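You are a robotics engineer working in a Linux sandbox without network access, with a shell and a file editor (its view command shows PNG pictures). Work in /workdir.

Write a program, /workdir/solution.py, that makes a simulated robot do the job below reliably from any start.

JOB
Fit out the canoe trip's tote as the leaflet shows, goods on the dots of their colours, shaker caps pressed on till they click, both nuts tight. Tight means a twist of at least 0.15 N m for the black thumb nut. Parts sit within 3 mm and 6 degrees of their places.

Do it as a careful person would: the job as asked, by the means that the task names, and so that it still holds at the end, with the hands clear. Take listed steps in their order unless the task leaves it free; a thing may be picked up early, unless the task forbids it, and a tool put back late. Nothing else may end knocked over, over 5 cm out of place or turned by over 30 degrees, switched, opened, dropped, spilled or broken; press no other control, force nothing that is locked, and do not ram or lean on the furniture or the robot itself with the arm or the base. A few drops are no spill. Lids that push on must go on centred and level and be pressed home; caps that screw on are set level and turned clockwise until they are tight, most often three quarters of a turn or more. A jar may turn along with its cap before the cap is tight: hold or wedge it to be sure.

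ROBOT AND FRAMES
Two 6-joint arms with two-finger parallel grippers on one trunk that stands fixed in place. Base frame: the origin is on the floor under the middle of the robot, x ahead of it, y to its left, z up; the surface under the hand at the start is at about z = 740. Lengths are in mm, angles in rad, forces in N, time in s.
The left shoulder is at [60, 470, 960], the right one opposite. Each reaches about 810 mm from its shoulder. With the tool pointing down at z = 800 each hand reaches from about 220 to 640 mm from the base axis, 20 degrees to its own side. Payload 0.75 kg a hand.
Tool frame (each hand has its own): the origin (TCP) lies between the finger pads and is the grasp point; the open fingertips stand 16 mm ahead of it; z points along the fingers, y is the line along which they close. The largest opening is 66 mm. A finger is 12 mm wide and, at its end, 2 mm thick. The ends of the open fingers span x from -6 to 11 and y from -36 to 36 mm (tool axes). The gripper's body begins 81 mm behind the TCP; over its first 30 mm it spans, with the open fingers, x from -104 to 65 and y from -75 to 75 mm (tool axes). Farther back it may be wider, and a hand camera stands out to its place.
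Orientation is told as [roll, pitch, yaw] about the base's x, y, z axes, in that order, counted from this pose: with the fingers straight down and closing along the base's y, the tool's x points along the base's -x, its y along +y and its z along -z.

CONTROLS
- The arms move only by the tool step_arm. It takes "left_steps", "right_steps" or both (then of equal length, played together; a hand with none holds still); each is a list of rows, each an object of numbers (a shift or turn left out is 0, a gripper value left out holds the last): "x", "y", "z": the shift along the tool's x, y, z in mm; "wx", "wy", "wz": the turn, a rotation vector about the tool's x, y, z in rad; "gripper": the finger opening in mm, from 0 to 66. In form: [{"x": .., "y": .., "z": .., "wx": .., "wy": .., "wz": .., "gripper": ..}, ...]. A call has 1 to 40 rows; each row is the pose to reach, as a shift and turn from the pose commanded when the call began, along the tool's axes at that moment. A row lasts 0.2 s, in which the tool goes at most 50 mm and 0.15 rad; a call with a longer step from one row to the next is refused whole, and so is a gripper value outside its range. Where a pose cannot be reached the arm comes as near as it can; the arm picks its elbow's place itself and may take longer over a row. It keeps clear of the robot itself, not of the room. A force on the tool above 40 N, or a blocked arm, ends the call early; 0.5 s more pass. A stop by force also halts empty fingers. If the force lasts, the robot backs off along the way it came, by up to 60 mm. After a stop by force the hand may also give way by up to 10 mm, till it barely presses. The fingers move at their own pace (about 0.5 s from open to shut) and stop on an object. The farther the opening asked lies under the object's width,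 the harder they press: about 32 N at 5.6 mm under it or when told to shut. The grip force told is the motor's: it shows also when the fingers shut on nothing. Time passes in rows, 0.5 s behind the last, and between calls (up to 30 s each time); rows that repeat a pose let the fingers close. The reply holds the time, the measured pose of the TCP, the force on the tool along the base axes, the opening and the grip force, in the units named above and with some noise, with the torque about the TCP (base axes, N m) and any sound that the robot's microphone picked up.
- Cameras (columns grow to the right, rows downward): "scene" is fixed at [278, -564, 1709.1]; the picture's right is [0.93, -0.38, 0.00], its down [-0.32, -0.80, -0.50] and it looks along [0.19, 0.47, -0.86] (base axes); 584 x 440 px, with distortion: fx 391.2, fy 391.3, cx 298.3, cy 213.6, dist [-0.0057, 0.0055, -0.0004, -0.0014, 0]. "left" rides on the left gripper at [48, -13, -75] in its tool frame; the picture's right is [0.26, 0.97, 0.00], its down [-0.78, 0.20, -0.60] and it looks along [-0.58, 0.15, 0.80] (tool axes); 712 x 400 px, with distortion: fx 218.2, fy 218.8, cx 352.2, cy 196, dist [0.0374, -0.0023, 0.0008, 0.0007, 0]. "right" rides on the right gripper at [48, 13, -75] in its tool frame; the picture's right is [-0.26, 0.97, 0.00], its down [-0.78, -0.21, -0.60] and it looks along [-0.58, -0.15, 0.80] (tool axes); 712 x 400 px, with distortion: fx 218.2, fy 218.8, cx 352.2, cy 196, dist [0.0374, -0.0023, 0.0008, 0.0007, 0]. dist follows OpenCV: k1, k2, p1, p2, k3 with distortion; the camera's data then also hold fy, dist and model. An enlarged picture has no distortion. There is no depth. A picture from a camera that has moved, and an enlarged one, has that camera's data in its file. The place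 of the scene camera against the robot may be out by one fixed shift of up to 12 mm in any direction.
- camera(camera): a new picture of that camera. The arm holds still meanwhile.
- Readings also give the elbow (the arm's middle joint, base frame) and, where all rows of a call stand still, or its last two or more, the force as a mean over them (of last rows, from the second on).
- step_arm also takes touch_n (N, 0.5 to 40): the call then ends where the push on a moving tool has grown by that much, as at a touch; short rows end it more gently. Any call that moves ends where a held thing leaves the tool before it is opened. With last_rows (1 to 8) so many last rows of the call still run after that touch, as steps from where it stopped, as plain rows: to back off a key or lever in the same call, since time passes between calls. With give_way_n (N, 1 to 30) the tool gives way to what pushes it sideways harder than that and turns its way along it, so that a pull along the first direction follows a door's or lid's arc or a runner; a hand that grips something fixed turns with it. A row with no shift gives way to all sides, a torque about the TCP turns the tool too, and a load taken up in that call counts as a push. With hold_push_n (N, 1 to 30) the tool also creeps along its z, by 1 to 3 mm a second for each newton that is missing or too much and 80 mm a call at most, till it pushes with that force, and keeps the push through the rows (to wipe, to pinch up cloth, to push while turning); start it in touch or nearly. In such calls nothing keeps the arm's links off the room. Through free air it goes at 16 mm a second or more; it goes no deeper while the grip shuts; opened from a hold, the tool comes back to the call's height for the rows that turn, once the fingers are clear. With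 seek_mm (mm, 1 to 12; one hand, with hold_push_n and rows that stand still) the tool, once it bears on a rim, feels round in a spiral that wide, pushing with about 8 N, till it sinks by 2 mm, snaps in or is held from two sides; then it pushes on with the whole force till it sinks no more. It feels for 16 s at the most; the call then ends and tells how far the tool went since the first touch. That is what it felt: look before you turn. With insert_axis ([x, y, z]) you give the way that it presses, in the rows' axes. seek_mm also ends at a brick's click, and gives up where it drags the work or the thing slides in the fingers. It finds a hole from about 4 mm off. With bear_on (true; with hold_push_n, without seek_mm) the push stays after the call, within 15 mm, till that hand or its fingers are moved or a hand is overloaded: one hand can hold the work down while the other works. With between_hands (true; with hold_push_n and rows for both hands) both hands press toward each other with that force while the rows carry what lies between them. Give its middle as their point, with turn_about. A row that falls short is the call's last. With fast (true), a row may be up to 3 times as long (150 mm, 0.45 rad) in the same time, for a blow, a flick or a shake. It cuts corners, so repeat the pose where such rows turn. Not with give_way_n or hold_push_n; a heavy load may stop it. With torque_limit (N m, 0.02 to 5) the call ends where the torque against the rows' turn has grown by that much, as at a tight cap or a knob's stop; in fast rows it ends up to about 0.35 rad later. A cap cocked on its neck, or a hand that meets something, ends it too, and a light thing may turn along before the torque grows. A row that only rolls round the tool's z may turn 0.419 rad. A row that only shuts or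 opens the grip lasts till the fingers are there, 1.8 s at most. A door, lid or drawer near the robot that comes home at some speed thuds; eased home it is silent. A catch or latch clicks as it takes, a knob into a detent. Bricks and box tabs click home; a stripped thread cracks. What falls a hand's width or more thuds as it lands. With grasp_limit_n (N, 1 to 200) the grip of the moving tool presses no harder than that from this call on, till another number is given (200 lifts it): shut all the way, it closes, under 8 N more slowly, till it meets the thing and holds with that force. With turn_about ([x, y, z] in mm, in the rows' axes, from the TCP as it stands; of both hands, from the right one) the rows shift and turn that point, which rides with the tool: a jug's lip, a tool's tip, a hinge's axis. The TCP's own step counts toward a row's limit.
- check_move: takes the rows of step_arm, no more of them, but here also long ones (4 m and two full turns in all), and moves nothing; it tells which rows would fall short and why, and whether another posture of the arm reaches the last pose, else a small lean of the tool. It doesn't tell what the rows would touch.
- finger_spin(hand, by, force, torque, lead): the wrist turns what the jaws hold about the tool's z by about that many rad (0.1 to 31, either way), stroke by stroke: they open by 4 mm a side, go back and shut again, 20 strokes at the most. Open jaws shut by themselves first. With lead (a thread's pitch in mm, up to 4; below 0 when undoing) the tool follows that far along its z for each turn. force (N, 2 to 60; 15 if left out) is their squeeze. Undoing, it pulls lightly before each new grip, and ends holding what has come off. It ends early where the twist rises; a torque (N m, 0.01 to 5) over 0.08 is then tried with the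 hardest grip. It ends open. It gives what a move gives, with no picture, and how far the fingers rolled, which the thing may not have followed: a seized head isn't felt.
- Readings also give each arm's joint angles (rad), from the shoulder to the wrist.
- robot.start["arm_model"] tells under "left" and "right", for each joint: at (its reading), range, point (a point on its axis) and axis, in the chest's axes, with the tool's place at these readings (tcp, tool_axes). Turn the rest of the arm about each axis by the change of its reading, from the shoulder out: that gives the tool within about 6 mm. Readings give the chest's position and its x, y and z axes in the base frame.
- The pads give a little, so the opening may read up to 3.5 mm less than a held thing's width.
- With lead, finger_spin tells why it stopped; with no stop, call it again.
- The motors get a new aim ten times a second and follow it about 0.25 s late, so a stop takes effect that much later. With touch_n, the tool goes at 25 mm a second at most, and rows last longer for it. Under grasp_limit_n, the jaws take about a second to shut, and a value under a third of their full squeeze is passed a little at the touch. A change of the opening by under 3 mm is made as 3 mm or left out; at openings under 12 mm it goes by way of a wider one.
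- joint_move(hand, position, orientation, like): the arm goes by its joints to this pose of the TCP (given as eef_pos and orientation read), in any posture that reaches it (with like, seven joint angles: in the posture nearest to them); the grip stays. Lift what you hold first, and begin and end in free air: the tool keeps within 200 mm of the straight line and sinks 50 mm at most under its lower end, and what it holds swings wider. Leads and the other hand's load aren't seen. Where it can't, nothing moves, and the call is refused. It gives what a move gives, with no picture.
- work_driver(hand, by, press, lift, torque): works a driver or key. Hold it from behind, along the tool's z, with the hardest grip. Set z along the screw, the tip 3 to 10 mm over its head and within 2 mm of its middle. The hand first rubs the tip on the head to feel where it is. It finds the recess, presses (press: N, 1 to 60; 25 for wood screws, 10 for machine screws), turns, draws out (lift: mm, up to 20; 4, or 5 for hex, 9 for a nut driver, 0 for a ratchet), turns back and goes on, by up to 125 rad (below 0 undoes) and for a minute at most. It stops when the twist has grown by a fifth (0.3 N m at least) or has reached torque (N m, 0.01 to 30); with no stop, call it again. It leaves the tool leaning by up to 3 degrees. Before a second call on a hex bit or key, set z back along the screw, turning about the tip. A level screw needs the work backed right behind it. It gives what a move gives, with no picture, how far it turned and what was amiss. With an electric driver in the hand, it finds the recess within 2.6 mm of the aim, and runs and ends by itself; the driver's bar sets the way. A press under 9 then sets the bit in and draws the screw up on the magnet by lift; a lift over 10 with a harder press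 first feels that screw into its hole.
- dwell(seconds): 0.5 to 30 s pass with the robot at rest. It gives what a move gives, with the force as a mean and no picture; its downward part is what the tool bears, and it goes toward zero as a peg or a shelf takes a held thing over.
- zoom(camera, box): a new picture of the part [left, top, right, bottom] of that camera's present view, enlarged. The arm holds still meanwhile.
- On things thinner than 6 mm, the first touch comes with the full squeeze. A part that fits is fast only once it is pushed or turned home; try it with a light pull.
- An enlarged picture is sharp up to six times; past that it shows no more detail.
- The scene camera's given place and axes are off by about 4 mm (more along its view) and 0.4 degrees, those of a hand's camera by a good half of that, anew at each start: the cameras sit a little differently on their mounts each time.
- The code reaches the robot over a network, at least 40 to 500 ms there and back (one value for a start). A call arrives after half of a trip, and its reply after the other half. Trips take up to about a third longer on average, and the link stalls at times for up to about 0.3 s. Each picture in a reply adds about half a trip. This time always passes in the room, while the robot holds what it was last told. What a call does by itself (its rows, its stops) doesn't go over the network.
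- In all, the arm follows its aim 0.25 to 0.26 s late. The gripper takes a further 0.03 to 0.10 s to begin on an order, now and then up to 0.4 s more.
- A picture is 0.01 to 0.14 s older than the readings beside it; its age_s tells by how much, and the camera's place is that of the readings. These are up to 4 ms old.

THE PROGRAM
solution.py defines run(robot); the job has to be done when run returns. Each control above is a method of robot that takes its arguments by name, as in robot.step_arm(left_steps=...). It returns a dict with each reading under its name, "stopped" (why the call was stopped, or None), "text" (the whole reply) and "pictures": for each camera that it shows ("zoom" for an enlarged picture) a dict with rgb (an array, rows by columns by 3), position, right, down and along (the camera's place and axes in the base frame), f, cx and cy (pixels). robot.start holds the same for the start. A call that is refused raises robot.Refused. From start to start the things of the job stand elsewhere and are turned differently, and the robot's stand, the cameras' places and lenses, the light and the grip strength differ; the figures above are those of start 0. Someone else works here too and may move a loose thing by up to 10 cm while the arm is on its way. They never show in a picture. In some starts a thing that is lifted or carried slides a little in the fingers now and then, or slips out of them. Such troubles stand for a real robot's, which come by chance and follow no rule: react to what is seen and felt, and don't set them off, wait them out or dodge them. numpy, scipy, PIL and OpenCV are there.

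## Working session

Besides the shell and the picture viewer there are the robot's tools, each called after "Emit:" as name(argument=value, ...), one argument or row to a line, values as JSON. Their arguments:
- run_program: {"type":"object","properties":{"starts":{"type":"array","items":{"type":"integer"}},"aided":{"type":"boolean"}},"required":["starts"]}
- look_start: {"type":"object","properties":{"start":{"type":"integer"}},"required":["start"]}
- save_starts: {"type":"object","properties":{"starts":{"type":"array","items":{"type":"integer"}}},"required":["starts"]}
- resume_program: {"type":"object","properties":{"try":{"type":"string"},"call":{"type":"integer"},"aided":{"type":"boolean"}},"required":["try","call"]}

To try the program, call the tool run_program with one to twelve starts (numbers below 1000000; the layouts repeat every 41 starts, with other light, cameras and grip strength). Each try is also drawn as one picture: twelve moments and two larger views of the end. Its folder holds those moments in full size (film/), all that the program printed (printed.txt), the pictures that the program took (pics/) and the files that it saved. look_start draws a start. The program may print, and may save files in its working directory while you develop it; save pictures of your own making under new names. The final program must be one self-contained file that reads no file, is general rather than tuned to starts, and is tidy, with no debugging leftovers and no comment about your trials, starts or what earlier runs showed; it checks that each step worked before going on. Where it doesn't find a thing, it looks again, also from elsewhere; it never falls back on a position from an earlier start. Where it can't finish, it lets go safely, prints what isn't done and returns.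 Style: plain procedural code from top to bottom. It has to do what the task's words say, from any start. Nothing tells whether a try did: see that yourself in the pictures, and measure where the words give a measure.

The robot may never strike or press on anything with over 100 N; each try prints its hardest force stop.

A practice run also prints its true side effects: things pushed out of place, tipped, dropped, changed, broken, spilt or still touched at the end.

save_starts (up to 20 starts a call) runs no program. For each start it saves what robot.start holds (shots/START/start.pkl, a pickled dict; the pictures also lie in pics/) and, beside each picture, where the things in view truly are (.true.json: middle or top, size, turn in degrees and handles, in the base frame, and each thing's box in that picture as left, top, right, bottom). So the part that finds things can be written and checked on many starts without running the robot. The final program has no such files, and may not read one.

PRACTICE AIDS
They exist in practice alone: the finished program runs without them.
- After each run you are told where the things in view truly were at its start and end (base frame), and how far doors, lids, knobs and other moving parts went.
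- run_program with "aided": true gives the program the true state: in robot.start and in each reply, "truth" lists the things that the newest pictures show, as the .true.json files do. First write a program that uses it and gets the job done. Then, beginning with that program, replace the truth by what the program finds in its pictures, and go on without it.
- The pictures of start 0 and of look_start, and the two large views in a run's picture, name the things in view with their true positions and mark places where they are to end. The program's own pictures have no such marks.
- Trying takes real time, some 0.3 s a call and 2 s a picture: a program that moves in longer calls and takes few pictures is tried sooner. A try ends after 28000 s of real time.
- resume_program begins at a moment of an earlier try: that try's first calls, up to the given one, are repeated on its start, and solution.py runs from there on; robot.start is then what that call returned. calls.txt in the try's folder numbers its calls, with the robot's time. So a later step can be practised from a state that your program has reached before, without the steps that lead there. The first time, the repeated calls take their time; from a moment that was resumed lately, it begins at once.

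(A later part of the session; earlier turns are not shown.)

```bash
cd /workdir/dev; cat src/07_survey.py src/08_plan.py
```

```text
# ---------------------------------------------------------------- finding the loose things

SURVEY = (((250, 430), (280, 460), 0.0), ((330, 330), (470, 600), 0.9), ((330, 440), (470, 450), 0.0),
          ((410, 400), (690, 430), 0.0), ((370, 470), (480, 240), -1.1), ((390, 200), (700, 130), -0.1),
          ((340, 170), (500, 130), 0.0), ((330, 130), (390, -20), -0.9), ((260, 240), (390, 220), 0.0),
          ((270, 140), (290, 130), 0.0))


def survey_views(attempt):
    """Pictures of the whole table from both hands; each attempt looks from other places."""
    views = []
    for hand in HANDS:
        s = SIDE[hand]
        for (ex, ey), (x, y), yaw in SURVEY:
            eye = np.array([ex, s * ey, 1160.0]) + 60 * min(attempt, 1) * heading(s * (2.1 * attempt - 0.5))
            T = lookout(hand, (x, s * y, TABLE), eye, s * yaw)
            q = joints_for(hand, T)
            if q is not None:
                sweep(hand, [q], 40.0)
                views.append(snap(hand, apply(T, [(x, y, 350) for x in (-70, 150) for y in (-300, 300)])))
            else: dbg('survey pose out of reach', hand, ex, ey)  #DBG
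        park(hand)
    return views


CELL = 2.0
CORNER = (170.0, -760.0)
CELLS = (350, 760)
ROUND = ("flask", "shaker", "capped shaker", "tin", "cap", "nut")
YAWS = {"table": (2, 0.25), "leaflet": (20, 1), "tote": (60, 1.5), "rack": (15, 1), "bar": (90, 1.5),
        **{kind: (0, 1) for kind in ROUND}}
COLOURS = {
    "oil flask": (0.17, 0.02, -0.80), "syrup flask": (0.11, -0.39, -0.92), "soap flask": (-0.63, -0.31, -0.02),
    "match tin": (-0.34, -0.34, -0.35), "salt shaker": (0.04, 0.01, -0.02), "pepper shaker": (-0.96, -0.99, -1.0),
    "cinnamon shaker": (-0.28, -0.71, -1.02), "chili shaker": (-0.15, -0.94, -1.02),
    "cap": (-0.70, -0.20, -0.52), "nut": (-0.75, -0.78, -0.75),
}
PATTERNS = {
    "table": {0: SHAPES["table"]["edges"]},
    "leaflet": {0: edge((0, -212, 0), (0, 212, 0)), 84: edge((48.5, -202, 0), (48.5, 202, 0))},
    "tote": {52: np.vstack([edge((-x, -y, 0), (x, -y, 0), (x, y, 0), (-x, y, 0), (-x, -y, 0))
                            for x, y in ((139.5, 73.5), (129.5, 63.5))])},
    "long divider": {60: np.vstack([edge((-134, y, 0), (134, y, 0)) for y in (-2.5, 2.5)])},
    "short divider": {60: np.vstack([edge((-68, y, 0), (68, y, 0)) for y in (-2.5, 2.5)])},
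    "bar": {14: np.vstack([edge((-134, y, 0), (134, y, 0)) for y in (-11, 11)]
                          + [ring(x, 0, 0, r) for x in (-STUD_X, STUD_X) for r in (13, 13, 4, 4)])},
    "nut": {14: np.vstack([ring(0, 0, 0, 13.5), ring(0, 0, 0, 3.5)])},
    "cap": {14: ring(0, 0, 0, 23.2)},
    "shaker": {74: ring(0, 0, 0, 23.9), 84: ring(0, 0, 0, 18)},
    "flask": {88: ring(0, 0, 0, 24.3), 114: ring(0, 0, 0, 13.7)},
    "capped shaker": {89: ring(0, 0, 0, 23.2)},
    "tin": {95: ring(0, 0, 0, 22.6)},
}


def edge_map(views, z):
    """Where the views agree on an edge in the plane z over the table, as twice its angle in a complex number."""
    total, count = 0, 0.7
    for view in views:
        image, seen = plan_view(view, TABLE + z, CORNER, CELLS, CELL)
        slope = (cv2.Sobel(image, -1, 1, 0) + 1j * cv2.Sobel(image, -1, 0, 1)) / 8
        doubled = (slope ** 2).sum(2)
        seen = cv2.erode(seen.astype(np.uint8), np.ones((3, 3)))
        total, count = total + seen * doubled / (np.abs(doubled) + 3.0 ** 2), count + seen
    return (total / count).astype(np.complex64)


def pattern_of(thing):
    if thing["kind"] != "rack":
        return PATTERNS[thing["kind"]]
    seats = [(inverse(thing["pose"]) @ rider["pose"], PATTERNS[rider["kind"]][60]) for rider in riders_of(thing)]
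    return {68: np.vstack([rows + (*seat[:2, 3], 0, 0, 0, 0) for seat, rows in seats])}


def matches(maps, views, pattern, yaws, count):
    """The best few level poses for a thing, by how well its pattern of edges lies on the maps."""
    best, turn = -1.0, 0.0
    for yaw in yaws:
        score = 0.0
        for z, rows in pattern.items():
            if z not in maps:
                maps[z] = edge_map(views, z)
            points, along = rows[:, :3] @ rot_z(yaw).T / CELL, rows[:, 3:] @ rot_z(yaw).T
            half = np.abs(points[:, :2]).max(0).astype(int) + 2
            doubled = -(along[:, 0] + 1j * along[:, 1]) ** 2 / len(rows) / len(pattern)
            for part in (np.real, np.imag):
                kernel = np.zeros(2 * half[::-1] + 1, np.float32)
                np.add.at(kernel, tuple((np.rint(points[:, :2]).astype(int) + half).T[::-1]), part(doubled))
                score = score + cv2.filter2D(part(maps[z]).copy(), -1, kernel, borderType=cv2.BORDER_CONSTANT)
        best, turn = np.maximum(best, score), np.where(score > best, yaw, turn)
    peaks = np.argwhere(best == cv2.dilate(best, np.ones((15, 15))))
    peaks = peaks[np.argsort(-best[tuple(peaks.T)])[:count]]
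    return [(best[j, i], flat(CORNER[0] + CELL * i, CORNER[1] + CELL * j, turn[j, i])) for j, i in peaks]


def colour_of(thing, views):
    """The colour of a round thing, as the logarithm of its ratio to the table's around it."""
    bands = {"nut": ((14.4,), 9), "cap": ((14,), 15), "flask": ((25, 45, 93), 24)}
    heights, radius = bands.get(thing["kind"], ((15, 30, 42), 23.9))
    turns = np.arange(24) * math.pi / 12
    points = apply(thing["pose"], [(*((20 if z == 93 else radius) * heading(a))[:2], z)
                                   for z in heights for a in turns])
    around = apply(flat(*footing(thing)[:2, 3]), [r * heading(a) for r in (45, 70, 95) for a in turns])
    solids, ratios = solids_of(all_but(THINGS, thing) + [thing], -0.5), []
    for view in views:
        colours = []
        for places in (points, around):
            pixels = project(view, places)
            keep = in_frame(view, pixels) & ~hidden(places, view["pose"][:3, 3], solids) & ~covered(view, places)
            colours.append(2 * np.log(sampled(toned(view), pixels[keep][None])[0] + 8) if keep.sum() > 5 else None)
        if colours[0] is not None and colours[1] is not None:
            ratios.extend(colours[0] - np.median(colours[1], axis=0))
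    return np.median(ratios, axis=0) if ratios else np.full(3, 9.0)


def colour_miss(name, colour):
    miss = colour - COLOURS.get(name, colour)
    return np.linalg.norm(miss - 0.65 * miss.mean())


def has_room(thing, T):
    """Whether the thing at T would rest on the table or on something known, and be clear of all else."""
    for table in named("table"):
        x, y, _ = apply(inverse(table["pose"]) @ T, (0, 0, 0))
        if x < (300 if thing["kind"] == "leaflet" else 5) or abs(y) > 645:
            return False
    solids = solids_of(all_but(THINGS, thing, *named("table"), *riders_of(thing)))
    return (gap(apply(T, 0.8 * skin_of(thing) + UP), solids) > 0
            and (T[2, 3] < TABLE + 1 or gap(apply(T, [-2 * UP]), solids) < 0))


def best_views(thing, views):
    group = [thing] + riders_of(thing)
    return sorted(views, key=lambda view: -sum(len(outline(view, part, THINGS)[0]) for part in group))[:3]


def refine(thing, views):
    """Fit a thing on the table to the pictures that show most of it; returns how well it fits."""
    shift, turn = (4, 3.0) if lies(thing) else (2, 0.0 if thing["kind"] in ROUND else 0.7)
    entry = loose(thing, (shift, shift, 0.3), (0, 0, turn), footing(thing))
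    return overall(fit(best_views(thing, views), [thing] + riders_of(thing), [entry], reach=8))


def adopt(wanted, scores, poses, least, base):
    """Share out the places among the missing things by their scores; returns the things that got one."""
    scores, found = np.reshape(scores, (-1, len(wanted))), []
    for row, column in zip(*linear_sum_assignment(scores, maximize=True)):
        if scores[row, column] > least:
            found.append(wanted[column])
            put(wanted[column], poses[row][column])
            wanted[column]["on"] = base
    THINGS.extend(found)
    MISSING[:] = all_but(MISSING, *found)
    return found


def search(kind, views, maps, least, floor):
    """Look for the missing things of one kind at that height over the table."""
    wanted, scores, poses = [thing for thing in MISSING if thing["kind"] == kind], [], []
    most, step = YAWS[kind]
    yaws = yaw_of(wanted[0]["pose"]) + np.radians(np.arange(-most, most + step / 2, step))
    pattern = {z + floor: rows for z, rows in pattern_of(wanted[0]).items()}
    for score, T in matches(maps, views, pattern, yaws, len(wanted) + 24):
        T = shifted(T, floor * UP)
        if score <= least or len(poses) >= len(wanted) + 2 or kind != "table" and not has_room(wanted[0], T):
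            continue
        trial, misses = {"kind": kind, "pose": T}, [0.0] * len(wanted)
        if kind in ROUND and refine(trial, views) < 0.3:
            continue
        if kind in ROUND and not floor:
            colour = colour_of(trial, views)
            misses = [colour_miss(thing["name"], colour) for thing in wanted]
        scores.append([score - 0.6 * max(0.0, miss - 0.15) for miss in misses])
        poses.append([T] * len(wanted))
    dbg('    search', kind, floor, np.array([max(row) for row in scores]))  #DBG
    for thing in adopt(wanted, scores, poses, least, named("tote")[0] if floor else None):
        refine(thing, views)


def either_way(thing, T, views, asides=(0,)):
    """Fit a good that lies near T, with its top toward either end; returns the best score and pose.

    It is looked for all along its axis, and at these distances beside that.
    """
    trial = dict(thing, pose=T)
    views = best_views(trial, views)
    for step, sides in ((11, asides), (6, (0,))):
        tries, middle = [], trial["pose"]
        for start in (middle, middle @ pose(HOLDS[thing["kind"]][3] * UP, rot_x(math.pi))):
            for along, aside in itertools.product(range(-45, 46, step), sides):
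                trial["pose"] = start @ pose((0, aside, along))
                tries.append((refine(trial, views), trial["pose"]))
        share, trial["pose"] = max(tries, key=lambda entry: entry[0])
    dbg('    either way', thing['name'], share, 'other', max(s for s, P in tries if P[:3, 2] @ trial['pose'][:3, 2] < 0), footing(trial)[:2, 3], trial['pose'][:2, 2], colour_miss(thing["name"], colour_of(trial, views)))  #DBG
    return share - 0.6 * max(0.0, colour_miss(thing["name"], colour_of(trial, views)) - 0.2), trial["pose"]


def search_fallen(views, maps, least):
    """Look for the missing goods lying on their sides on the table."""
    wanted, tries = [thing for thing in MISSING if thing["name"] in GOODS], []
    pattern = {24: np.vstack([edge((-42, y, 0), (42, y, 0)) for y in (-25.5, 25.5)]
                             + [edge((x, -20, 0), (x, 20, 0)) for x in (-42, 42)])}
    taken = all_but(THINGS, *named("table"))
    for _, P in matches(maps, views, pattern, np.radians(range(0, 180, 5)), 80) if wanted else ():
        trial = {"kind": "shaker", "pose": on_its_side("shaker", P)}
        core = apply(trial["pose"], 0.8 * skin_of(trial) + 8 * UP)
        if len(tries) < len(wanted) + 6 and on_table([P[:3, 3]], -10, 690) and gap(core, solids_of(taken)) > 0:
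            tries.append([either_way(thing, on_its_side(thing["kind"], P), views, (-20, -10, 0, 10, 20))
                          for thing in wanted])
            if max(score for score, _ in tries[-1]) > least:
                taken.append(trial)
    if tries:
        adopt(wanted, [[score for score, _ in row] for row in tries],
              [[T for _, T in row] for row in tries], least, None)


def new_thing(name, kind=None):
    return {"kind": kind or name, "name": name, "pose": flat(0, 0)}


def named(name):
    return [thing for thing in THINGS if thing["name"] == name]


def survey(views):
    """Find the missing things on the table or in the tote, with more pictures from elsewhere while some don't show."""
    for attempt in range(3):
        views, maps = views + (survey_views(attempt) if attempt else []), {}
        for least in (0.52, 0.36):
            for kind in YAWS:
                floors = [0.0]
                if kind in ROUND and named("tote") and riders_of(named("tote")[0]):
                    floors += {round(P[2, 3] - TABLE) for P in perches()} if kind in ("cap", "nut") else [FLOOR]
                for floor in floors:
                    if any(thing["kind"] == kind for thing in MISSING):
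                        search(kind, views, maps, least, floor)
            if any("in hand" in thing for thing in THINGS + MISSING):
                search_fallen(views, maps, least + 0.08)
        if not MISSING:
            return
    raise Trouble("not to be found: " + ", ".join(thing["name"] for thing in MISSING))


def find_all():
    """Find everything that the job needs, and what stands around it."""
    rack = new_thing("rack")
    for y in RACK_ROWS:
        THINGS.append(dict(new_thing("short divider" if y else "long divider"), on=rack, pose=flat(0, y, z=TABLE + 8)))
    MISSING.extend([new_thing("table"), new_thing("leaflet"), rack, new_thing("bar")])
    MISSING.extend(new_thing(name, kind) for name, (kind, *_) in GOODS.items())
    MISSING.extend(new_thing(name) for name in ["cap"] * 4 + ["nut"] * 2)
    survey(survey_views(0))


def loose_things():
    return [thing for thing in THINGS if thing["kind"] in ROUND + ("bar",) and not thing.get("on")]


def find_again():
    """Find anew all that stands loose on the table, or has left the fingers."""
    views = survey_views(0)
    for thing in loose_things():
        lose(thing)
    for thing in named("tote") + named("rack"):
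        if (thing["kind"] == "tote" or riders_of(thing)) and refine(thing, views) < 0.4:
            lose(thing)
    survey(views)


# ---------------------------------------------------------------- choosing grips

# For each kind: the places along it and the heights at which the fingers may pinch it, its width there, its top,
# and how high over its seat in the tote it is clear of all around.
HOLDS = {
    "long divider": ((-46, -33, -20, 20, 33, 46), (42,), 5.0, 60.0, 58.0),
    "short divider": ((-44, -36, -28, -21, 21, 28, 36, 44), (42, 49), 5.0, 60.0, 75.0),
    "bar": ((-80, -50, -25, 0, 25, 50, 80), (9.5,), 24.0, 16.0, 41.0),
    "flask": ((0,), (66, 76), 48.6, 114.0, 72.0),
    "tin": ((0,), (66, 76), 46.6, 95.0, 72.0),
    "shaker": ((0,), (60, 67), 47.8, 84.0, 72.0),
    "capped shaker": ((0,), (60, 67, 80), 47.8, 89.0, 72.0),
    "cap": ((0,), (10,), 47.6, 14.0, 35.0),
    "nut": ((0,), (11,), 27.3, 14.4, 30.0),
}
LEANS = np.radians([0, 6, 12, 18, 24, 30, 36, 42, 48, 51, 54, 57, 60, 63, 66])


def grip_at(x, z, lean, aside=1.5, cant=0.0):
    """The tool's pose in a thing's frame when the ends of the fingers pinch the point (x, 0, z)."""
    return pose((x, 0, z), rot_x(cant) @ pointing_down(0.0, lean)) @ pose((-aside, 0, -10))


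def grips_of(kind, sideways=False):
    """The ways to hold a kind of thing, with their costs, the best first.

    The bar may be held canted where it is hemmed in. A good that lies, and is to be laid down again, is held sideways.
    """
    places, heights, middle = HOLDS[kind][0], (45, 25, 65) if sideways else HOLDS[kind][1], sideways * math.pi / 2
    grips = []
    for lean in np.unique([s * (middle + t * LEANS) for s in (-1, 1) for t in (-1, 1)]):
        for x in places:
            for z in heights:
                for cant in (0.0, -0.2, 0.2) if kind == "bar" and abs(lean) < 0.5 else (0.0,):
                    low = max(z, 2.0 + 6.5 * math.cos(lean) + 7 * abs(math.sin(lean))) + 12 * abs(cant)
                    cost = ((abs(lean) - middle) / 0.6) ** 2 + (x / 90) ** 2 + abs(z - heights[0]) / 100
                    grips.append((cost + 10 * abs(cant), grip_at(x, low, lean, 0.0 if kind == "nut" else 1.5, cant)))
    return sorted(grips, key=lambda grip: grip[0])


def site(thing, P, base, among=None):
    """A place on the table or on a base where a thing is taken or left; the fingers go straight up and down by rise.

    A good that lies may be taken with the hand canted about its axis, but would roll off if it were left so.
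    """
    _, heights, width, top, high = HOLDS[thing["kind"]]
    snug = base is not None and base["kind"] != "rack"
    others = all_but(among or THINGS, thing)
    return {"thing": thing, "pose": P, "base": base, "stances": {}, "level": [],
            "cant": 0.35 if P is thing.get("pose") else 0.01,
            "opening": min(OPEN, width + (7 if snug else 20 if thing["kind"] in ROUND else 12)),
            "rise": high if snug else max(30.0, top - heights[0] + 22),
            "solids": solids_of(others), "finger solids": solids_of(all_but(others, *named("table")))}


def source_of(thing):
    return site(thing, thing["pose"], thing.get("on"))


def seat_site(thing, base, seat, among=None):
    """The place where a thing is to end; it has to get there in a hand that isn't canted, a nut in an upright one."""
    return dict(site(thing, base["pose"] @ seat, base, among), level=[0, 1] if thing["kind"] == "nut" else [1])


def room_at(place, hand, q):
    parts = arm_parts(hand, q, place["opening"])
    room = min(room_for(parts[2:3], place["solids"]), off_base(hand, q) - 4)
    return room if room < 0 else min(room, room_for(parts[:2], place["finger solids"]) + 2.5)


def stances(place, hand, grip):
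    """The turns of the thing about its axis at which the hand can work at the place with this grip, with costs."""
    key = hand, grip.tobytes()
    if key not in place["stances"]:
        found = place["stances"][key] = []
        turns = np.arange(0, 360, 10 if place["thing"]["kind"] in ROUND else 180)
        for turn in np.radians(() if (np.abs(grip[2, place["level"]]) > 0.01).any() else turns):
            P = place["pose"] @ pose(axes=rot_z(turn))
            T = P @ grip
            if (np.linalg.norm(apply(T, (0, 0, -WRIST_TO_TCP)) - SHOULDER[hand]) > 620
                    or lies(place) and (T[2, 2] > -0.66 or abs(T[2, 1]) > place["cant"])):
                continue
            q, top = joints_for(hand, T, 0.08), joints_for(hand, shifted(T, place["rise"] * UP), 0.02)
            room = -1 if q is None or top is None or np.abs(q - top).max() > 0.9 else room_at(place, hand, q)
            if room > 4.5:
                cost = (0.08 * max(0.0, 11 - room) + 0.02 * q[5] ** 2 + 0.03 * q[3] ** 2
                        + 4 * lies(place) * T[2, 1] ** 2 + 2 * max(0.0, 0.62 - top[2]) + 10 * max(0.0, q[1] - 1.13))
                found.append({"cost": cost, "pose": P, "q": q})
    return place["stances"][key]


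def best_carry(source, target, limit=9.0, hands=HANDS):
    """The best hand, grip and stances for carrying a thing from one place to another; None if there is none."""
    best = None
    for cost, grip in grips_of(source["thing"]["kind"], lies(target)):
        for hand in hands:
            if cost < limit and stances(source, hand, grip):
                for b in stances(target, hand, grip):
                    for a in stances(source, hand, grip):
                        roll_by = abs(a["q"][5] - b["q"][5])
                        total = cost + a["cost"] + b["cost"] + 0.03 * roll_by ** 2
                        if total < limit and (roll_by < 2.6 or not lies(source)):
                            limit = total
                            best = {"cost": total, "hand": hand, "grip": grip, "from": a, "to": b, "onto": target}
    return best


def can_take(thing, *without):
    """Whether a hand can lift the thing from where it is, if need be with some others gone."""
    place = site(thing, thing["pose"], thing.get("on"), all_but(THINGS, *without))
    return best_carry(place, place) is not None


def free_spots(thing):
    """Poses on the table where the thing would stand well clear of all others."""
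    table, skin_points = named("table")[0]["pose"], skin_of(thing)
    yaws, room = ((0.0,), 24) if thing["kind"] in ROUND else (np.radians(range(0, 180, 30)), 16)
    solids = solids_of(all_but(THINGS, thing, *named("table")))
    spots = [table @ flat(x, y, yaw, 0.0) for x in range(45, 420, 25) for y in range(-575, 576, 25) for yaw in yaws]
    return [flat(*P[:2, 3], yaw_of(P)) for P in spots
            if on_table(apply(P, skin_points), 15, 430) and gap(apply(P, skin_points), solids) > room]


def perches():
    """Flat tops in the tote, on which a cap or a nut may wait for the other hand."""
    tops = {"capped shaker": (0,), "tin": (0,), "bar": (-50, 0, 50)}
    return [pose(apply(rider["pose"], (x, 0, HOLDS[rider["kind"]][3])))
            for rider in riders_of(named("tote")[0]) for x in tops.get(rider["kind"], ())]


def on_table(points, near, far):
    """Whether the points lie over the table, between these distances from its front edge."""
    x, y, _ = apply(inverse(named("table")[0]["pose"]), points).T
    return x.min() > near and x.max() < far and np.abs(y).max() < 625


def nearest_hand(P):
    return "left" if P[1, 3] > 0 else "right"


def beyond(hand, P):
    """How far a place lies outside the ring in which the hand works upright."""
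    distance = np.linalg.norm((P[:3, 3] - SHOULDER[hand])[:2])
    return max(0.0, distance - 555, 330 - distance)


def relay(source, spots, target, hand, limit):
    """The best carry to one of the first spots from which the hand can lift the thing and go on to any target."""
    best, tried = None, []
    for P in spots:
        if len(tried) < 12 and all(np.linalg.norm(P[:3, 3] - other[:3, 3]) > 45 for other in tried):
            tried.append(P)
            spot = site(source["thing"], P, named("tote")[0] if P[2, 3] > TABLE + WALL else None)
            onward = best_carry(spot, target or spot, limit, [hand])
            there = onward and best_carry(source, spot, (limit - onward["cost"]) / 0.6)
            if there:
                limit, best = 0.6 * there["cost"] + onward["cost"], there
    return best


def next_carry(thing, target):
    """The next carry toward a place: right to it, or to a spot on the table from which the hands manage better."""
    source = source_of(thing)
    direct, first, second = best_carry(source, target), best_carry(source, source), best_carry(target, target)
    if (thing["kind"] not in ROUND or not first or not second
            or direct and direct["cost"] < 0.6 * first["cost"] + second["cost"] + 1):
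        return direct
    slack = beyond(first["hand"], source["pose"])
    spots = free_spots(thing) + (perches() if thing["kind"] in ("cap", "nut") else [])
    spots.sort(key=lambda P: 2 * beyond(second["hand"], P) + max(0.0, beyond(first["hand"], P) - slack)
               + 0.1 * np.linalg.norm(P[:3, 3] - source["pose"][:3, 3]))
    shared = sorted(spots, key=lambda P: sum(beyond(hand, P) ** 2 for hand in HANDS))
    return (relay(source, spots, target, second["hand"], direct["cost"] - 0.8 if direct else 9.0) or direct
            or relay(source, shared, None, second["hand"], 9.0))
```

```bash
cd /workdir/dev; cat src/09_handle.py
```

```text
# ---------------------------------------------------------------- looking, taking and leaving

SLIDES = ([pose(axes=rot_y(turn)) for turn in np.radians(range(-28, 29, 4))]
          + [pose((x, 0, z), rot_y(turn))
             for x in (-5, 0, 5) for z in (-4, 0, 4, 8) for turn in (-0.1, 0, 0.1) if x or z])


def corners_of(thing):
    return apply(thing["pose"], np.vstack(SHAPES[thing["kind"]]["corners"]))


def around(P, half, height):
    return apply(P, [(a * half, b * half, z) for a in (-1, 1) for b in (-1, 1) for z in (0, height)])


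def level(thing):
    if not lies(thing):
        put(thing, flat(*thing["pose"][:2, 3], yaw_of(thing["pose"])))


def fit_standing(views, thing, doubt=2.5):
    """Fit a thing that stands on the table, with all that is on it; raises Trouble if it isn't there."""
    level(thing)
    group = [thing] + riders_of(thing)
    turn = 2.0 if lies(thing) else 0.0 if thing["kind"] in ROUND else 0.3 * doubt
    entry = loose(thing, (doubt, doubt, 0.3 if thing["kind"] == "bar" else 0.8), (0.15, 0.15, turn), footing(thing))
    shares = fit(views, group, [entry])
    dbg('    fit', thing['name'], overall(shares), sum(n for _, n in shares), 'moved', six(inverse(entry['first']) @ thing['pose']))  #DBG
    if overall(shares) < 0.42:
        put(thing, entry["first"])
        raise Trouble(f"the {thing['name']} isn't where it was")


def fit_rider(views, thing):
    """Fit a thing by itself on the base on which it stands; returns the share of its edges that were found."""
    entry = loose(thing, (2, 2, 0.3), (0.2, 0.2, 0))
    share = overall(fit(views, [thing], [entry]))
    dbg('    rider', thing['name'], share, thing['pose'][:3, 3] - entry['first'][:3, 3])  #DBG
    if share < 0.4:
        thing["pose"] = entry["first"]
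    return share


def fit_held(views, hand, base=None):
    """Fit the thing in the hand, which may have slid in the fingers, and the one that it is going to.

    Returns the share of the held thing's edges that were found.
    """
    held, T = ARMS[hand]["held"], tool(hand)
    pinch, group = T @ pose((0, 0, 10)), [] if base is None else [base] + riders_of(base)
    first = held["pose"]

    def in_fingers():
        return loose(held, (1.5, 0.3, 1.5), (0.3, 1.5, 0.3), pinch)

    def fit_all():
        free = [in_fingers()] + [loose(view, 1.5, 0.3, T) for view in views if view["hand"] != hand]
        if base is not None:
            level(base)
            free.append(loose(base, (2, 2, 0.8), (0.15, 0.15, 0.6), pose((*T[:2, 3], TABLE))))
        shares = fit(views, [held] + group, free)
        dbg('    held', held['name'], np.array(shares[0]), overall(shares[1:]), 'slid', six(inverse(pinch) @ held['pose'] @ inverse(first) @ pinch), 'base', six(inverse(free[-1]['about']) @ free[-1]['item']['pose'] @ inverse(free[-1]['first']) @ free[-1]['about']))  #DBG
        if base is not None and overall(shares[1:]) < 0.4:
            put(base, free[-1]["first"])
            raise Trouble(f"the {base['name']} isn't where it was")
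        return overall(shares[:1])

    def best_of(poses):
        tries = []
        for held["pose"] in poses:
            tries.append((overall(fit(views, [held], [in_fingers()])), held["pose"]))
        return max(tries, key=lambda entry: entry[0])

    share = fit_all()
    if share < 0.6 or len(views) > 1 and share < 0.75:
        tries = [(share + 0.1, held["pose"])]
        room = HOLDS[held["kind"]][3] - apply(inverse(first), pinch[:3, 3])[2]
        sunk = best_of([first @ pose(-depth * UP) for depth in np.arange(0, max(room, 0) + 5, 3.0)])[1]
        for start in (first, sunk):
            tries.append(best_of([pinch @ slide @ inverse(pinch) @ start for slide in SLIDES]))
        held["pose"] = max(tries, key=lambda entry: entry[0])[1]
        share = fit_all()
    held["in hand"] = inverse(T) @ held["pose"]
    return share


def check_held(views, hand, base):
    if fit_held(views, hand, base) < 0.4:
        raise Trouble(f"the {ARMS[hand]['held']['name']} doesn't show in the fingers")


def watch(hand, points, toward, distance=280.0):
    """Move a free hand to where its camera sees as many of the points as it can, looking roughly along toward."""
    rng, middle, stands = np.random.default_rng(4), points.mean(0), []
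    solids, blinds = obstacles(hand), solids_of(THINGS + other_arm(hand), -0.6)
    for _ in range(500):
        yaw, pitch = rng.uniform(-math.pi, math.pi), rng.uniform(0.5, 1.3)
        sight = math.cos(pitch) * heading(yaw) - math.sin(pitch) * UP
        eye = middle - sight * distance * rng.uniform(0.8, 1.5)
        T = lookout(hand, middle, eye, yaw + rng.normal() * 0.6)
        q = joints_for(hand, T, 0.1)
        if q is not None and T[2, 3] > TABLE + 190 and T[2, 2] < -0.45:
            view = wide_view(hand, T)
            seen = (in_frame(view, project(view, points), 20) & ~hidden(points, eye, blinds)
                    & ~hidden(points, eye, solids_of(fingers(T, OPEN), 2.0)))
            stands.append((3 * seen.mean() + abs(sight @ toward) - np.linalg.norm(eye - middle) / distance, q))
    open_wide(hand)
    stands = [q for _, q in sorted(stands, key=lambda stand: -stand[0])
              if room_for(moving_parts(hand, q), solids) >= FAR]
    for q in stands[:6]:
        legs = route(hand, ARMS[hand]["aim"], q)
        if legs:
            return follow(hand, legs)
    raise Trouble(f"the {hand} hand finds no place to look from")


def open_wide(hand):
    if ARMS[hand]["width"] < OPEN - 3:
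        set_fingers(hand, OPEN)


def grasp(thing, hand, grip, opening, rise, width):
    """Look at the thing from right above, and grip it where it is that wide."""
    arm = ARMS[hand]
    travel(hand, posture(hand, shifted(thing["pose"] @ grip, rise * UP)))
    open_wide(hand)
    views = [snap(hand, corners_of(thing), 15)]
    fit_standing(views, thing.get("on") or thing)
    if thing.get("on") and fit_rider(views, thing) < 0.25 and thing["kind"] in ROUND:
        thing["on"] = None
        raise Trouble(f"the {thing['name']} isn't where it was")
    if opening < OPEN - 3:
        set_fingers(hand, opening)
    T = thing["pose"] @ grip
    glide(hand, shifted(T, 12 * UP))
    settle(hand, T, [(0, 0, 10)], 0.6 if thing["kind"] == "nut" else 1.0)
    close_on(hand, width)
    dbg('  gripped', thing['name'], arm['width'], six(inverse(T) @ tool(hand)))  #DBG
    if abs(arm["width"] + 1.2 - width) > 3.0:
        set_fingers(hand, opening)
        glide(hand, shifted(T, rise * UP))
        raise Trouble(f"the {thing['name']} isn't in the fingers")
    seat = inverse(tool(hand)) @ thing["pose"]
    thing["in hand"] = shifted(seat, (0, -(seat @ grip @ (0, 0, 10, 1))[1], 0))
    arm["held"] = thing


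def take(thing, plan):
    """Grip the thing as planned, and lift it."""
    hand, place = plan["hand"], source_of(thing)
    thing["pose"] = plan["from"]["pose"]
    grasp(thing, hand, plan["grip"], place["opening"], place["rise"], HOLDS[thing["kind"]][2])
    thing.update(home=(thing["pose"], thing.get("on")), on=None)
    lift(hand, place["rise"])


def lift(hand, rise):
    """Take the fingers straight up; at the end of the arm's reach the hand leans for it."""
    path = [raised(hand, ARMS[hand]["q"], height) for height in np.linspace(0, rise, 2 + int(rise / 10))[1:]]
    path = [q for q in path if q is not None]
    if path and not sweep(hand, path, 15.0):
        raise Trouble(f"the {hand} hand was stopped on its way up")


def let_go(hand, opening, rise):
    """Open the fingers and lift them straight off the thing."""
    ARMS[hand]["held"] = None
    set_fingers(hand, min(OPEN, opening))
    lift(hand, rise)


def over(hand, P, height):
    """The tool pose that holds the thing in the hand that high over the pose P."""
    return shifted(P @ inverse(ARMS[hand]["held"]["in hand"]), height * UP)


def hover(hand, P, height, marks, within):
    """Bring the held thing that high over P, with its marks right to within that much sideways."""
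    settle(hand, over(hand, P, height), apply(ARMS[hand]["held"]["in hand"], marks), within)


def lower(hand, P, height, pace=6.0):
    """Push the held thing down to that height over P; returns how far over P it got."""
    if not glide(hand, over(hand, P, height), pace, pressing=True):
        raise Trouble(f"the {hand} hand was stopped on its way down")
    dbg('    lower', height, six(inverse(P) @ ARMS[hand]['held']['pose']), ARMS[hand]['force'])  #DBG
    return ARMS[hand]["held"]["pose"][2, 3] - P[2, 3]


def off_by(thing, P, marks=((0, 0, 0),)):
    """How far the thing's marks lie from their places, sideways and in height."""
    miss = apply(thing["pose"], marks) - apply(P, marks)
    return np.linalg.norm(miss[:, :2], axis=1).max(), np.abs(miss[:, 2]).max()


def stand(hand, P, within):
    """Stand the held thing down at P; it is lifted and set down again while it lands too far off."""
    for attempt in range(5):
        hover(hand, P, 3, [(0, 0, 0)], 0.7 * within)
        height = lower(hand, P, -2.5, 4.0)
        if height > 4.0:
            raise Trouble(f"the {ARMS[hand]['held']['name']} doesn't go down")
        if off_by(ARMS[hand]["held"], P)[0] < within * (1 + 0.15 * attempt):
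            return


def enter(hand, P, mouth, ends):
    """Feed the held thing into guides that begin at the height mouth; returns whether it went in."""
    for _ in range(5):
        hover(hand, P, mouth + 3, ends, 0.6)
        if lower(hand, P, mouth - 7, 2.0) < mouth - 4.5:
            return True
    return False


def leave(hand, P, base):
    """Let go of the held thing, which stands at about P."""
    thing = ARMS[hand]["held"]
    thing.update(on=base, pose=pose((*thing["pose"][:2, 3], P[2, 3]), P[:3, :3]))
    place = source_of(thing)
    let_go(hand, place["opening"], place["rise"])


def set_down(hand, P, base):
    """Stand the held thing at P, on the table or on a base."""
    thing = ARMS[hand]["held"]
    travel(hand, posture(hand, over(hand, P, site(thing, P, base)["rise"])))
    fit_held([snap(hand, corners_of(thing), 15)], hand)
    if "divider" in thing["kind"]:
        enter(hand, P, 14, [(-50, 0, 0), (50, 0, 0)])
    else:
        hover(hand, P, 6, [(0, 0, 0)], 1.5)
    lower(hand, P, -3, 3.0)
    leave(hand, P, base)


def put_back(hand):
    """Stand the held thing where it was taken, or else on the nearest free spot that the hand reaches."""
    thing = ARMS[hand]["held"]
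    fit_held([snap(hand, corners_of(thing), 15)], hand)
    spots = sorted(free_spots(thing), key=lambda P: np.linalg.norm(P[:3, 3] - thing["pose"][:3, 3]))
    for P, base in [thing["home"]] + [(P, None) for P in spots]:
        found = stances(site(thing, P, base), hand, inverse(thing["in hand"]))
        if found:
            return set_down(hand, min(found, key=lambda stance: stance["cost"])["pose"], base)
    set_down(hand, *thing["home"])


def free_hands():
    """Put back what a hand still holds, and take both hands up and away."""
    for hand in HANDS:
        arm = ARMS[hand]
        held = arm["held"]
        if held is not None and "home" in held:
            if arm["width"] > 2:
                put_back(hand)
            elif "divider" in held["kind"]:
                held["pose"], held["on"] = held["home"]
            else:
                lose(held)
        arm["held"] = None
        if arm["width"] < OPEN - 3:
            set_fingers(hand, min(OPEN, arm["width"] + 10))
        higher = raised(hand, arm["q"], 60.0)
        if higher is not None and tool(hand)[2, 3] < TABLE + 230:
            sweep(hand, [higher], 15.0)
        open_wide(hand)
    for hand in HANDS:
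        park(hand)
```

```bash
cd /workdir/dev; cat src/10_arrange.py
```

```text
# ---------------------------------------------------------------- bringing the tote within reach

LOW = ("bar", "cap", "nut")


def off_tote(points, W):
    """How far the points stay from the tote at W, seen from above."""
    x, y, _ = np.abs(apply(inverse(W), points)).T
    return np.minimum(np.hypot(np.maximum(x - 139.5, 0), np.maximum(y - 73.5, 0)),
                      np.hypot(np.maximum(x - 153.5, 0), np.maximum(y - 13, 0))).min()


def in_the_way(thing, P, stops, spare=0.0):
    """Whether the thing at P would be touched by the tote on its way, or lie too near it for the hand in the end."""
    points = apply(P, skin_of(thing))
    return (any(off_tote(points, W) < 14 + spare for W in stops[1:])
            or thing["kind"] in LOW and off_tote([P[:3, 3]], stops[-1]) < 66 + spare)


def stops_to(W):
    return [between(named("tote")[0]["pose"], W, t) for t in np.linspace(0, 1, 8)]


def blockers_of(stops):
    return [thing for thing in loose_things() if in_the_way(thing, thing["pose"], stops)]


def drag_grip(stops):
    """The hand and the grip on a long wall with which the tote can be slid through the stops, or None."""
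    tote = named("tote")[0]
    solids = solids_of(all_but(THINGS, tote, *blockers_of(stops)))
    choices = [(lean, x, y, turn) for lean in np.radians(range(-30, 31, 10)) for x in (-95, -45, -20, 20, 45, 95)
               for y in (-68.5, 68.5) for turn in (0.0, math.pi)]
    for lean, x, y, turn in sorted(choices, key=lambda choice: choice[0] ** 2 + (choice[1] / 250) ** 2):
        grip = flat(x, y, turn, 0.0) @ grip_at(0, 40, lean)
        if gap(apply(grip, skin_of({"kind": "left palm"})), solids_of([dict(tote, pose=np.eye(4))])) < 8:
            continue
        for hand in HANDS:
            tools = [W @ grip for W in stops]
            tools = [shifted(tools[0], 60 * UP), *tools, shifted(tools[-1], 60 * UP)]
            path = [joints_for(hand, T, 0.08) for T in tools]
            if (all(q is not None for q in path) and np.abs(np.diff(path, axis=0)).max() < 0.8
                    and all(min(room_for(arm_parts(hand, q, 30.0)[:3], solids), off_base(hand, q)) > 8 for q in path)):
                return hand, grip
    return None


def work_cost(W, sources, limit):
    """How awkward the hardest steps would be with the tote a little beyond W; more than limit if they can't be done."""
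    tote = dict(named("tote")[0], pose=shifted(W, (6, 0, 0)))
    goods = [{"kind": kind, "pose": tote["pose"] @ pose(dot)} for (kind, *_), dot in zip(GOODS.values(), DOTS)]
    around_it = [tote] + named("leaflet")
    jobs = [("nut", flat(x, 0, 0, POST + 16)) for x in (-STUD_X, STUD_X)]
    jobs += [("short divider", flat(-np.sign(W[1, 0]) * PITCH, 0, math.pi / 2, FLOOR)),
             ("long divider", flat(0, 0, 0, FLOOR))]
    targets = [seat_site({"kind": kind}, tote, seat, around_it) for kind, seat in jobs + [("bar", flat(0, 0, 0, POST))]]
    targets += [seat_site(good, tote, pose(dot), around_it + goods)
                for good, dot in zip(goods, DOTS) if dot[1] * W[0, 1] > 0]
    total = 0.0
    for target in targets:
        plan = best_carry(sources.get(target["thing"]["kind"], target), target, limit - total)
        if plan is None:
            return limit + 1
        total += plan["cost"]
    return total


def work_place():
    """The pose for the tote that makes the job easiest, counting the trouble of getting it there."""
    now, edge_x = named("tote")[0]["pose"], named("table")[0]["pose"][0, 3]
    square = math.copysign(math.pi / 2, yaw_of(now))
    fixed = np.vstack([apply(thing["pose"], skin_of(thing))
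                       for thing in named("rack") + named("leaflet") + named("long divider")])
    sources = {name: source_of(named(name)[0]) for name in ("long divider", "short divider")}
    places = [flat(edge_x + x, y, square + turn) for x in range(95, 270, 20) for y in range(-70, 111, 20)
              for turn in np.radians((0, -12, -24, 12))]
    choices = [(0.4 * len(blockers_of(stops_to(now))), now)]
    for W in places:
        studs = apply(W, [(-STUD_X, 0, 0), (STUD_X, 0, 0)])
        if (max(min(np.linalg.norm((stud - SHOULDER[hand])[:2]) for hand in HANDS) for stud in studs) < 550
                and on_table(apply(W, skin_of({"kind": "tote"})), 15, 430)):
            stops = stops_to(W)
            if all(off_tote(fixed, stop) > 10 for stop in stops[2:]):
                choices.append((0.5 + 0.4 * len(blockers_of(stops)) + np.linalg.norm(W[:3, 3] - now[:3, 3]) / 1000, W))
    limit, best = 9.0, None
    for bother, W in sorted(choices, key=lambda choice: choice[0] + np.linalg.norm(choice[1][:2, 3] - (390, 50)) / 100):
        cost = bother + work_cost(W, sources, limit - bother) if bother < limit else limit
        if cost < limit and (W is now or drag_grip(stops_to(W))):
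            limit, best = cost, W
    if best is None:
        raise Trouble("there is no place for the tote where the hands reach all of it")
    dbg('work place', len(choices), limit, best[:2, 3], math.degrees(yaw_of(best)), best is now)  #DBG
    return best


def aside_plan(thing, stops, neighbours):
    """The best carry of a thing to a free spot out of the tote's way and far from the neighbours."""
    source, among = source_of(thing), [dict(named("tote")[0], pose=stops[-1])]
    target = seat_site(thing, among[0], flat(0, 0, z=POST), among)
    spots = [P for P in free_spots(thing) if not in_the_way(thing, P, stops, 8.0)
             and all(np.linalg.norm(P[:3, 3] - other["pose"][:3, 3]) > 250 for other in neighbours)]
    spots.sort(key=lambda P: np.linalg.norm(P[:3, 3] - thing["pose"][:3, 3])
               + 5 * min(beyond(hand, P) for hand in HANDS))
    best, limit = None, 6.0
    for number, P in enumerate(spots[:80]):
        spot = site(thing, P, None)
        plan = best_carry(source, spot, limit - 0.02 * number)
        onward = plan and (best_carry(spot, target, limit - plan["cost"]) if thing["kind"] == "bar" else {"cost": 0.0})
        if onward:
            best, limit = plan, plan["cost"] + onward["cost"] + 0.02 * number
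    if best is None:
        raise Trouble(f"there is no room to put the {thing['name']} aside")
    return best


def move_aside(thing, stops, *neighbours):
    plan = aside_plan(thing, stops, neighbours)
    dbg('aside', thing['name'], plan['hand'], plan['cost'], six(plan['grip']), six(plan['to']['pose']))  #DBG
    take(thing, plan)
    set_down(plan["hand"], plan["to"]["pose"], None)


def drag_tote(W):
    """Slide the tote over the table to W by one of its long walls."""
    tote = named("tote")[0]
    found = drag_grip(stops_to(W))
    if found is None:
        raise Trouble("no hand can slide the tote")
    hand, grip = found
    dbg('drag', hand, six(grip))  #DBG
    grasp(tote, hand, grip, 30.0, 60.0, 10.0)
    path = [posture(hand, over(hand, stop, 1.5)) for stop in stops_to(W)]
    went = sweep(hand, path, 8.0) and sweep(hand, path[-1:], 4.0) and sweep(hand, path[-1:], 4.0)
    level(tote)
    dbg('   dragged to', six(inverse(W) @ tote['pose']), ARMS[hand]['force'])  #DBG
    let_go(hand, 36.0, 60.0)
    if not went:
        raise Trouble("the tote doesn't slide")
    watch(hand, apply(tote["pose"], DOTS), 0 * UP)
    view = snap(hand, corners_of(tote))
    which, places = find_dots(view, tote["pose"][:3, 3], 50, yaw_of(tote["pose"]) + np.radians(range(-24, 25, 4)))
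    if len(which) >= 4:
        tote["pose"] = laid_on(DOTS[which], places)
    fit_standing([view], tote)
    dbg('   is at', six(inverse(W) @ tote['pose']))  #DBG


def arrange():
    """Bring the tote to where the hands reach all of it, and move aside what is in its way."""
    tote, W = named("tote")[0], work_place()
    for _ in range(10):
        goal = tote["pose"] if off_by(tote, W, [(-STUD_X, 0, 0), (STUD_X, 0, 0)])[0] < 10 else W
        blockers = blockers_of(stops_to(goal))
        hemmed = next((thing for thing in blockers if not can_take(thing)), None)
        if hemmed:
            side = apply(inverse(tote["pose"]), hemmed["pose"][:3, 3])[1]
            goal = tote["pose"] @ pose((0, -math.copysign(20, side), 0))
            blockers = [thing for thing in blockers_of(stops_to(goal)) if off_tote(corners_of(thing), goal) < 6]
        if blockers:
            move_aside(blockers[0], stops_to(goal))
        elif goal is tote["pose"]:
            return
        else:
            drag_tote(goal)


# ---------------------------------------------------------------- bringing loose things within reach

def tip_grip(thing, hand):
    """The grip with the very fingertips that comes least short of a far thing's middle, and by how much."""
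    place = source_of(thing)
    for short in range(10):
        for lean in np.radians(range(50, 70)):
            grip = pose((-short, 0, HOLDS[thing["kind"]][1][-1]), pointing_down(0.0, lean)) @ pose((-3, 0, -16))
            q = joints_for(hand, thing["pose"] @ grip)
            if q is not None and room_at(place, hand, q) > 4.5:
                return grip, short
    raise Trouble(f"no hand can reach the {thing['name']}")


def draw_nearer(thing):
    """Pinch a thing at the end of the arm's reach, and draw it in just over the table."""
    hand, place = nearest_hand(thing["pose"]), source_of(thing)
    out = outward(hand, thing["pose"])
    thing["pose"] = flat(*thing["pose"][:2, 3], out)
    stands = [joints_for(hand, thing["pose"] @ grip_at(-back, HOLDS[thing["kind"]][3] + 25, 1.05))
              for back in range(0, 60, 5)]
    if all(q is None for q in stands):
        raise Trouble(f"no hand can reach the {thing['name']}")
    travel(hand, next(q for q in stands if q is not None))
    fit_standing([snap(hand, corners_of(thing), 15)], thing, 4.0)
    grip, short = tip_grip(thing, hand)
    dbg('tip grip', short, six(grip), thing['pose'][:3, 3])  #DBG
    grasp(thing, hand, grip, OPEN, place["rise"], math.sqrt(HOLDS[thing["kind"]][2] ** 2 - 4 * short ** 2))
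    P = thing["pose"]
    thing["home"] = (P, None)
    for _ in range(9):
        nearer = shifted(P, -5 * heading(out))
        if (gap(apply(nearer, skin_of(thing)), place["finger solids"]) > 6
                and all(joints_for(hand, over(hand, nearer, height), -0.06) is not None for height in (-2, 6))):
            P = nearer
    lift(hand, 6)
    sweep(hand, [posture(hand, over(hand, P, 6))], 5.0)
    lower(hand, P, -2, 3.0)
    leave(hand, P, None)


def righting_plan(thing):
    """A carry that stands a fallen good on a free spot, or lays it on one where that can be done; else None."""
    source = source_of(thing)
    spots = sorted((P for P in free_spots(thing) if abs(P[1, 3]) < 500 and on_table([P[:3, 3]], 80, 430)),
                   key=lambda P: np.linalg.norm(P[:3, 3] - thing["pose"][:3, 3]))[::2]
    for P in spots:
        plan = best_carry(source, site(thing, P, None), 4.5)
        if plan:
            return plan
    for turns, leans in (((-2.0, 2.0, -1.4, 1.4), (-0.8, 0.8)), ((0.0, math.pi), (-math.pi / 2, math.pi / 2))):
        for P, turn in itertools.product(spots, turns):
            hand = nearest_hand(P)
            bed = site(thing, on_its_side(thing["kind"], flat(*P[:2, 3], outward(hand, P) + turn)), None)
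            if (gap(apply(bed["pose"], skin_of(thing)), source["finger solids"]) > 25
                    and any(stances(bed, hand, grip_at(0, 66, lean)) for lean in leans)):
                plan = best_carry(source, bed)
                if plan:
                    return plan
    return None


def stand_up(thing):
    """Look closely at a good that has fallen over, to tell its top from its foot, and stand it up."""
    hand, place = nearest_hand(thing["pose"]), footing(thing)[:3, 3]
    park(OTHER[hand])
    watch(hand, around(pose(place + 26 * UP), 45, 0), UP, 200.0)
    forget(thing)
    thing["pose"] = either_way(thing, thing["pose"], [snap(hand, around(pose(place - 24 * UP), 75, 48))])[1]
    THINGS.append(thing)
    for _ in range(5):
        plan = righting_plan(thing)
        if plan is None:
            make_way(thing)
            continue
        dbg('stand up', thing['name'], plan['hand'], plan['cost'], 180 - math.degrees(tilt_of(plan['grip'])), plan['to']['pose'][:3, 3], (plan['from']['pose'] @ plan['grip'])[2, 1])  #DBG
        take(thing, plan)
        set_down(plan["hand"], plan["to"]["pose"], None)
        if not lies(thing):
            return
    raise Trouble(f"the {thing['name']} doesn't get upright")


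def make_way(thing):
    """Where no hand can carry a thing: lay the bar elsewhere, move a neighbour aside, or draw the thing nearer."""
    stops = stops_to(named("tote")[0]["pose"])
    if can_take(thing):
        if thing["kind"] != "bar":
            raise Trouble(f"no hand can bring the {thing['name']} to its place")
        return move_aside(thing, stops)
    for other in all_but(loose_things(), thing):
        near = np.linalg.norm(other["pose"][:3, 3] - thing["pose"][:3, 3]) < 250
        if near and can_take(thing, other) and can_take(other):
            return move_aside(other, stops, thing)
    if thing["kind"] not in ROUND or thing.get("on") or lies(thing):
        raise Trouble(f"no hand can reach the {thing['name']}")
    draw_nearer(thing)


def fetch(thing, base, seat):
    """Bring the thing into a hand that can take it to its seat; returns that hand and the seat as turned for it."""
    for _ in range(7):
        target = seat_site(thing, base, seat)
        plan = next_carry(thing, target)
        if plan is None:
            make_way(thing)
            continue
        dbg('plan', thing['name'], plan['hand'], plan['cost'], 180 - math.degrees(tilt_of(plan['grip'])), plan['onto'] is not target, plan['to']['pose'][:3, 3])  #DBG
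        turned = inverse(base["pose"]) @ plan["to"]["pose"]
        take(thing, plan)
        if plan["onto"] is target:
            return plan["hand"], turned
        set_down(plan["hand"], plan["to"]["pose"], plan["onto"]["base"])
    raise Trouble(f"the {thing['name']} doesn't get to its place")
```

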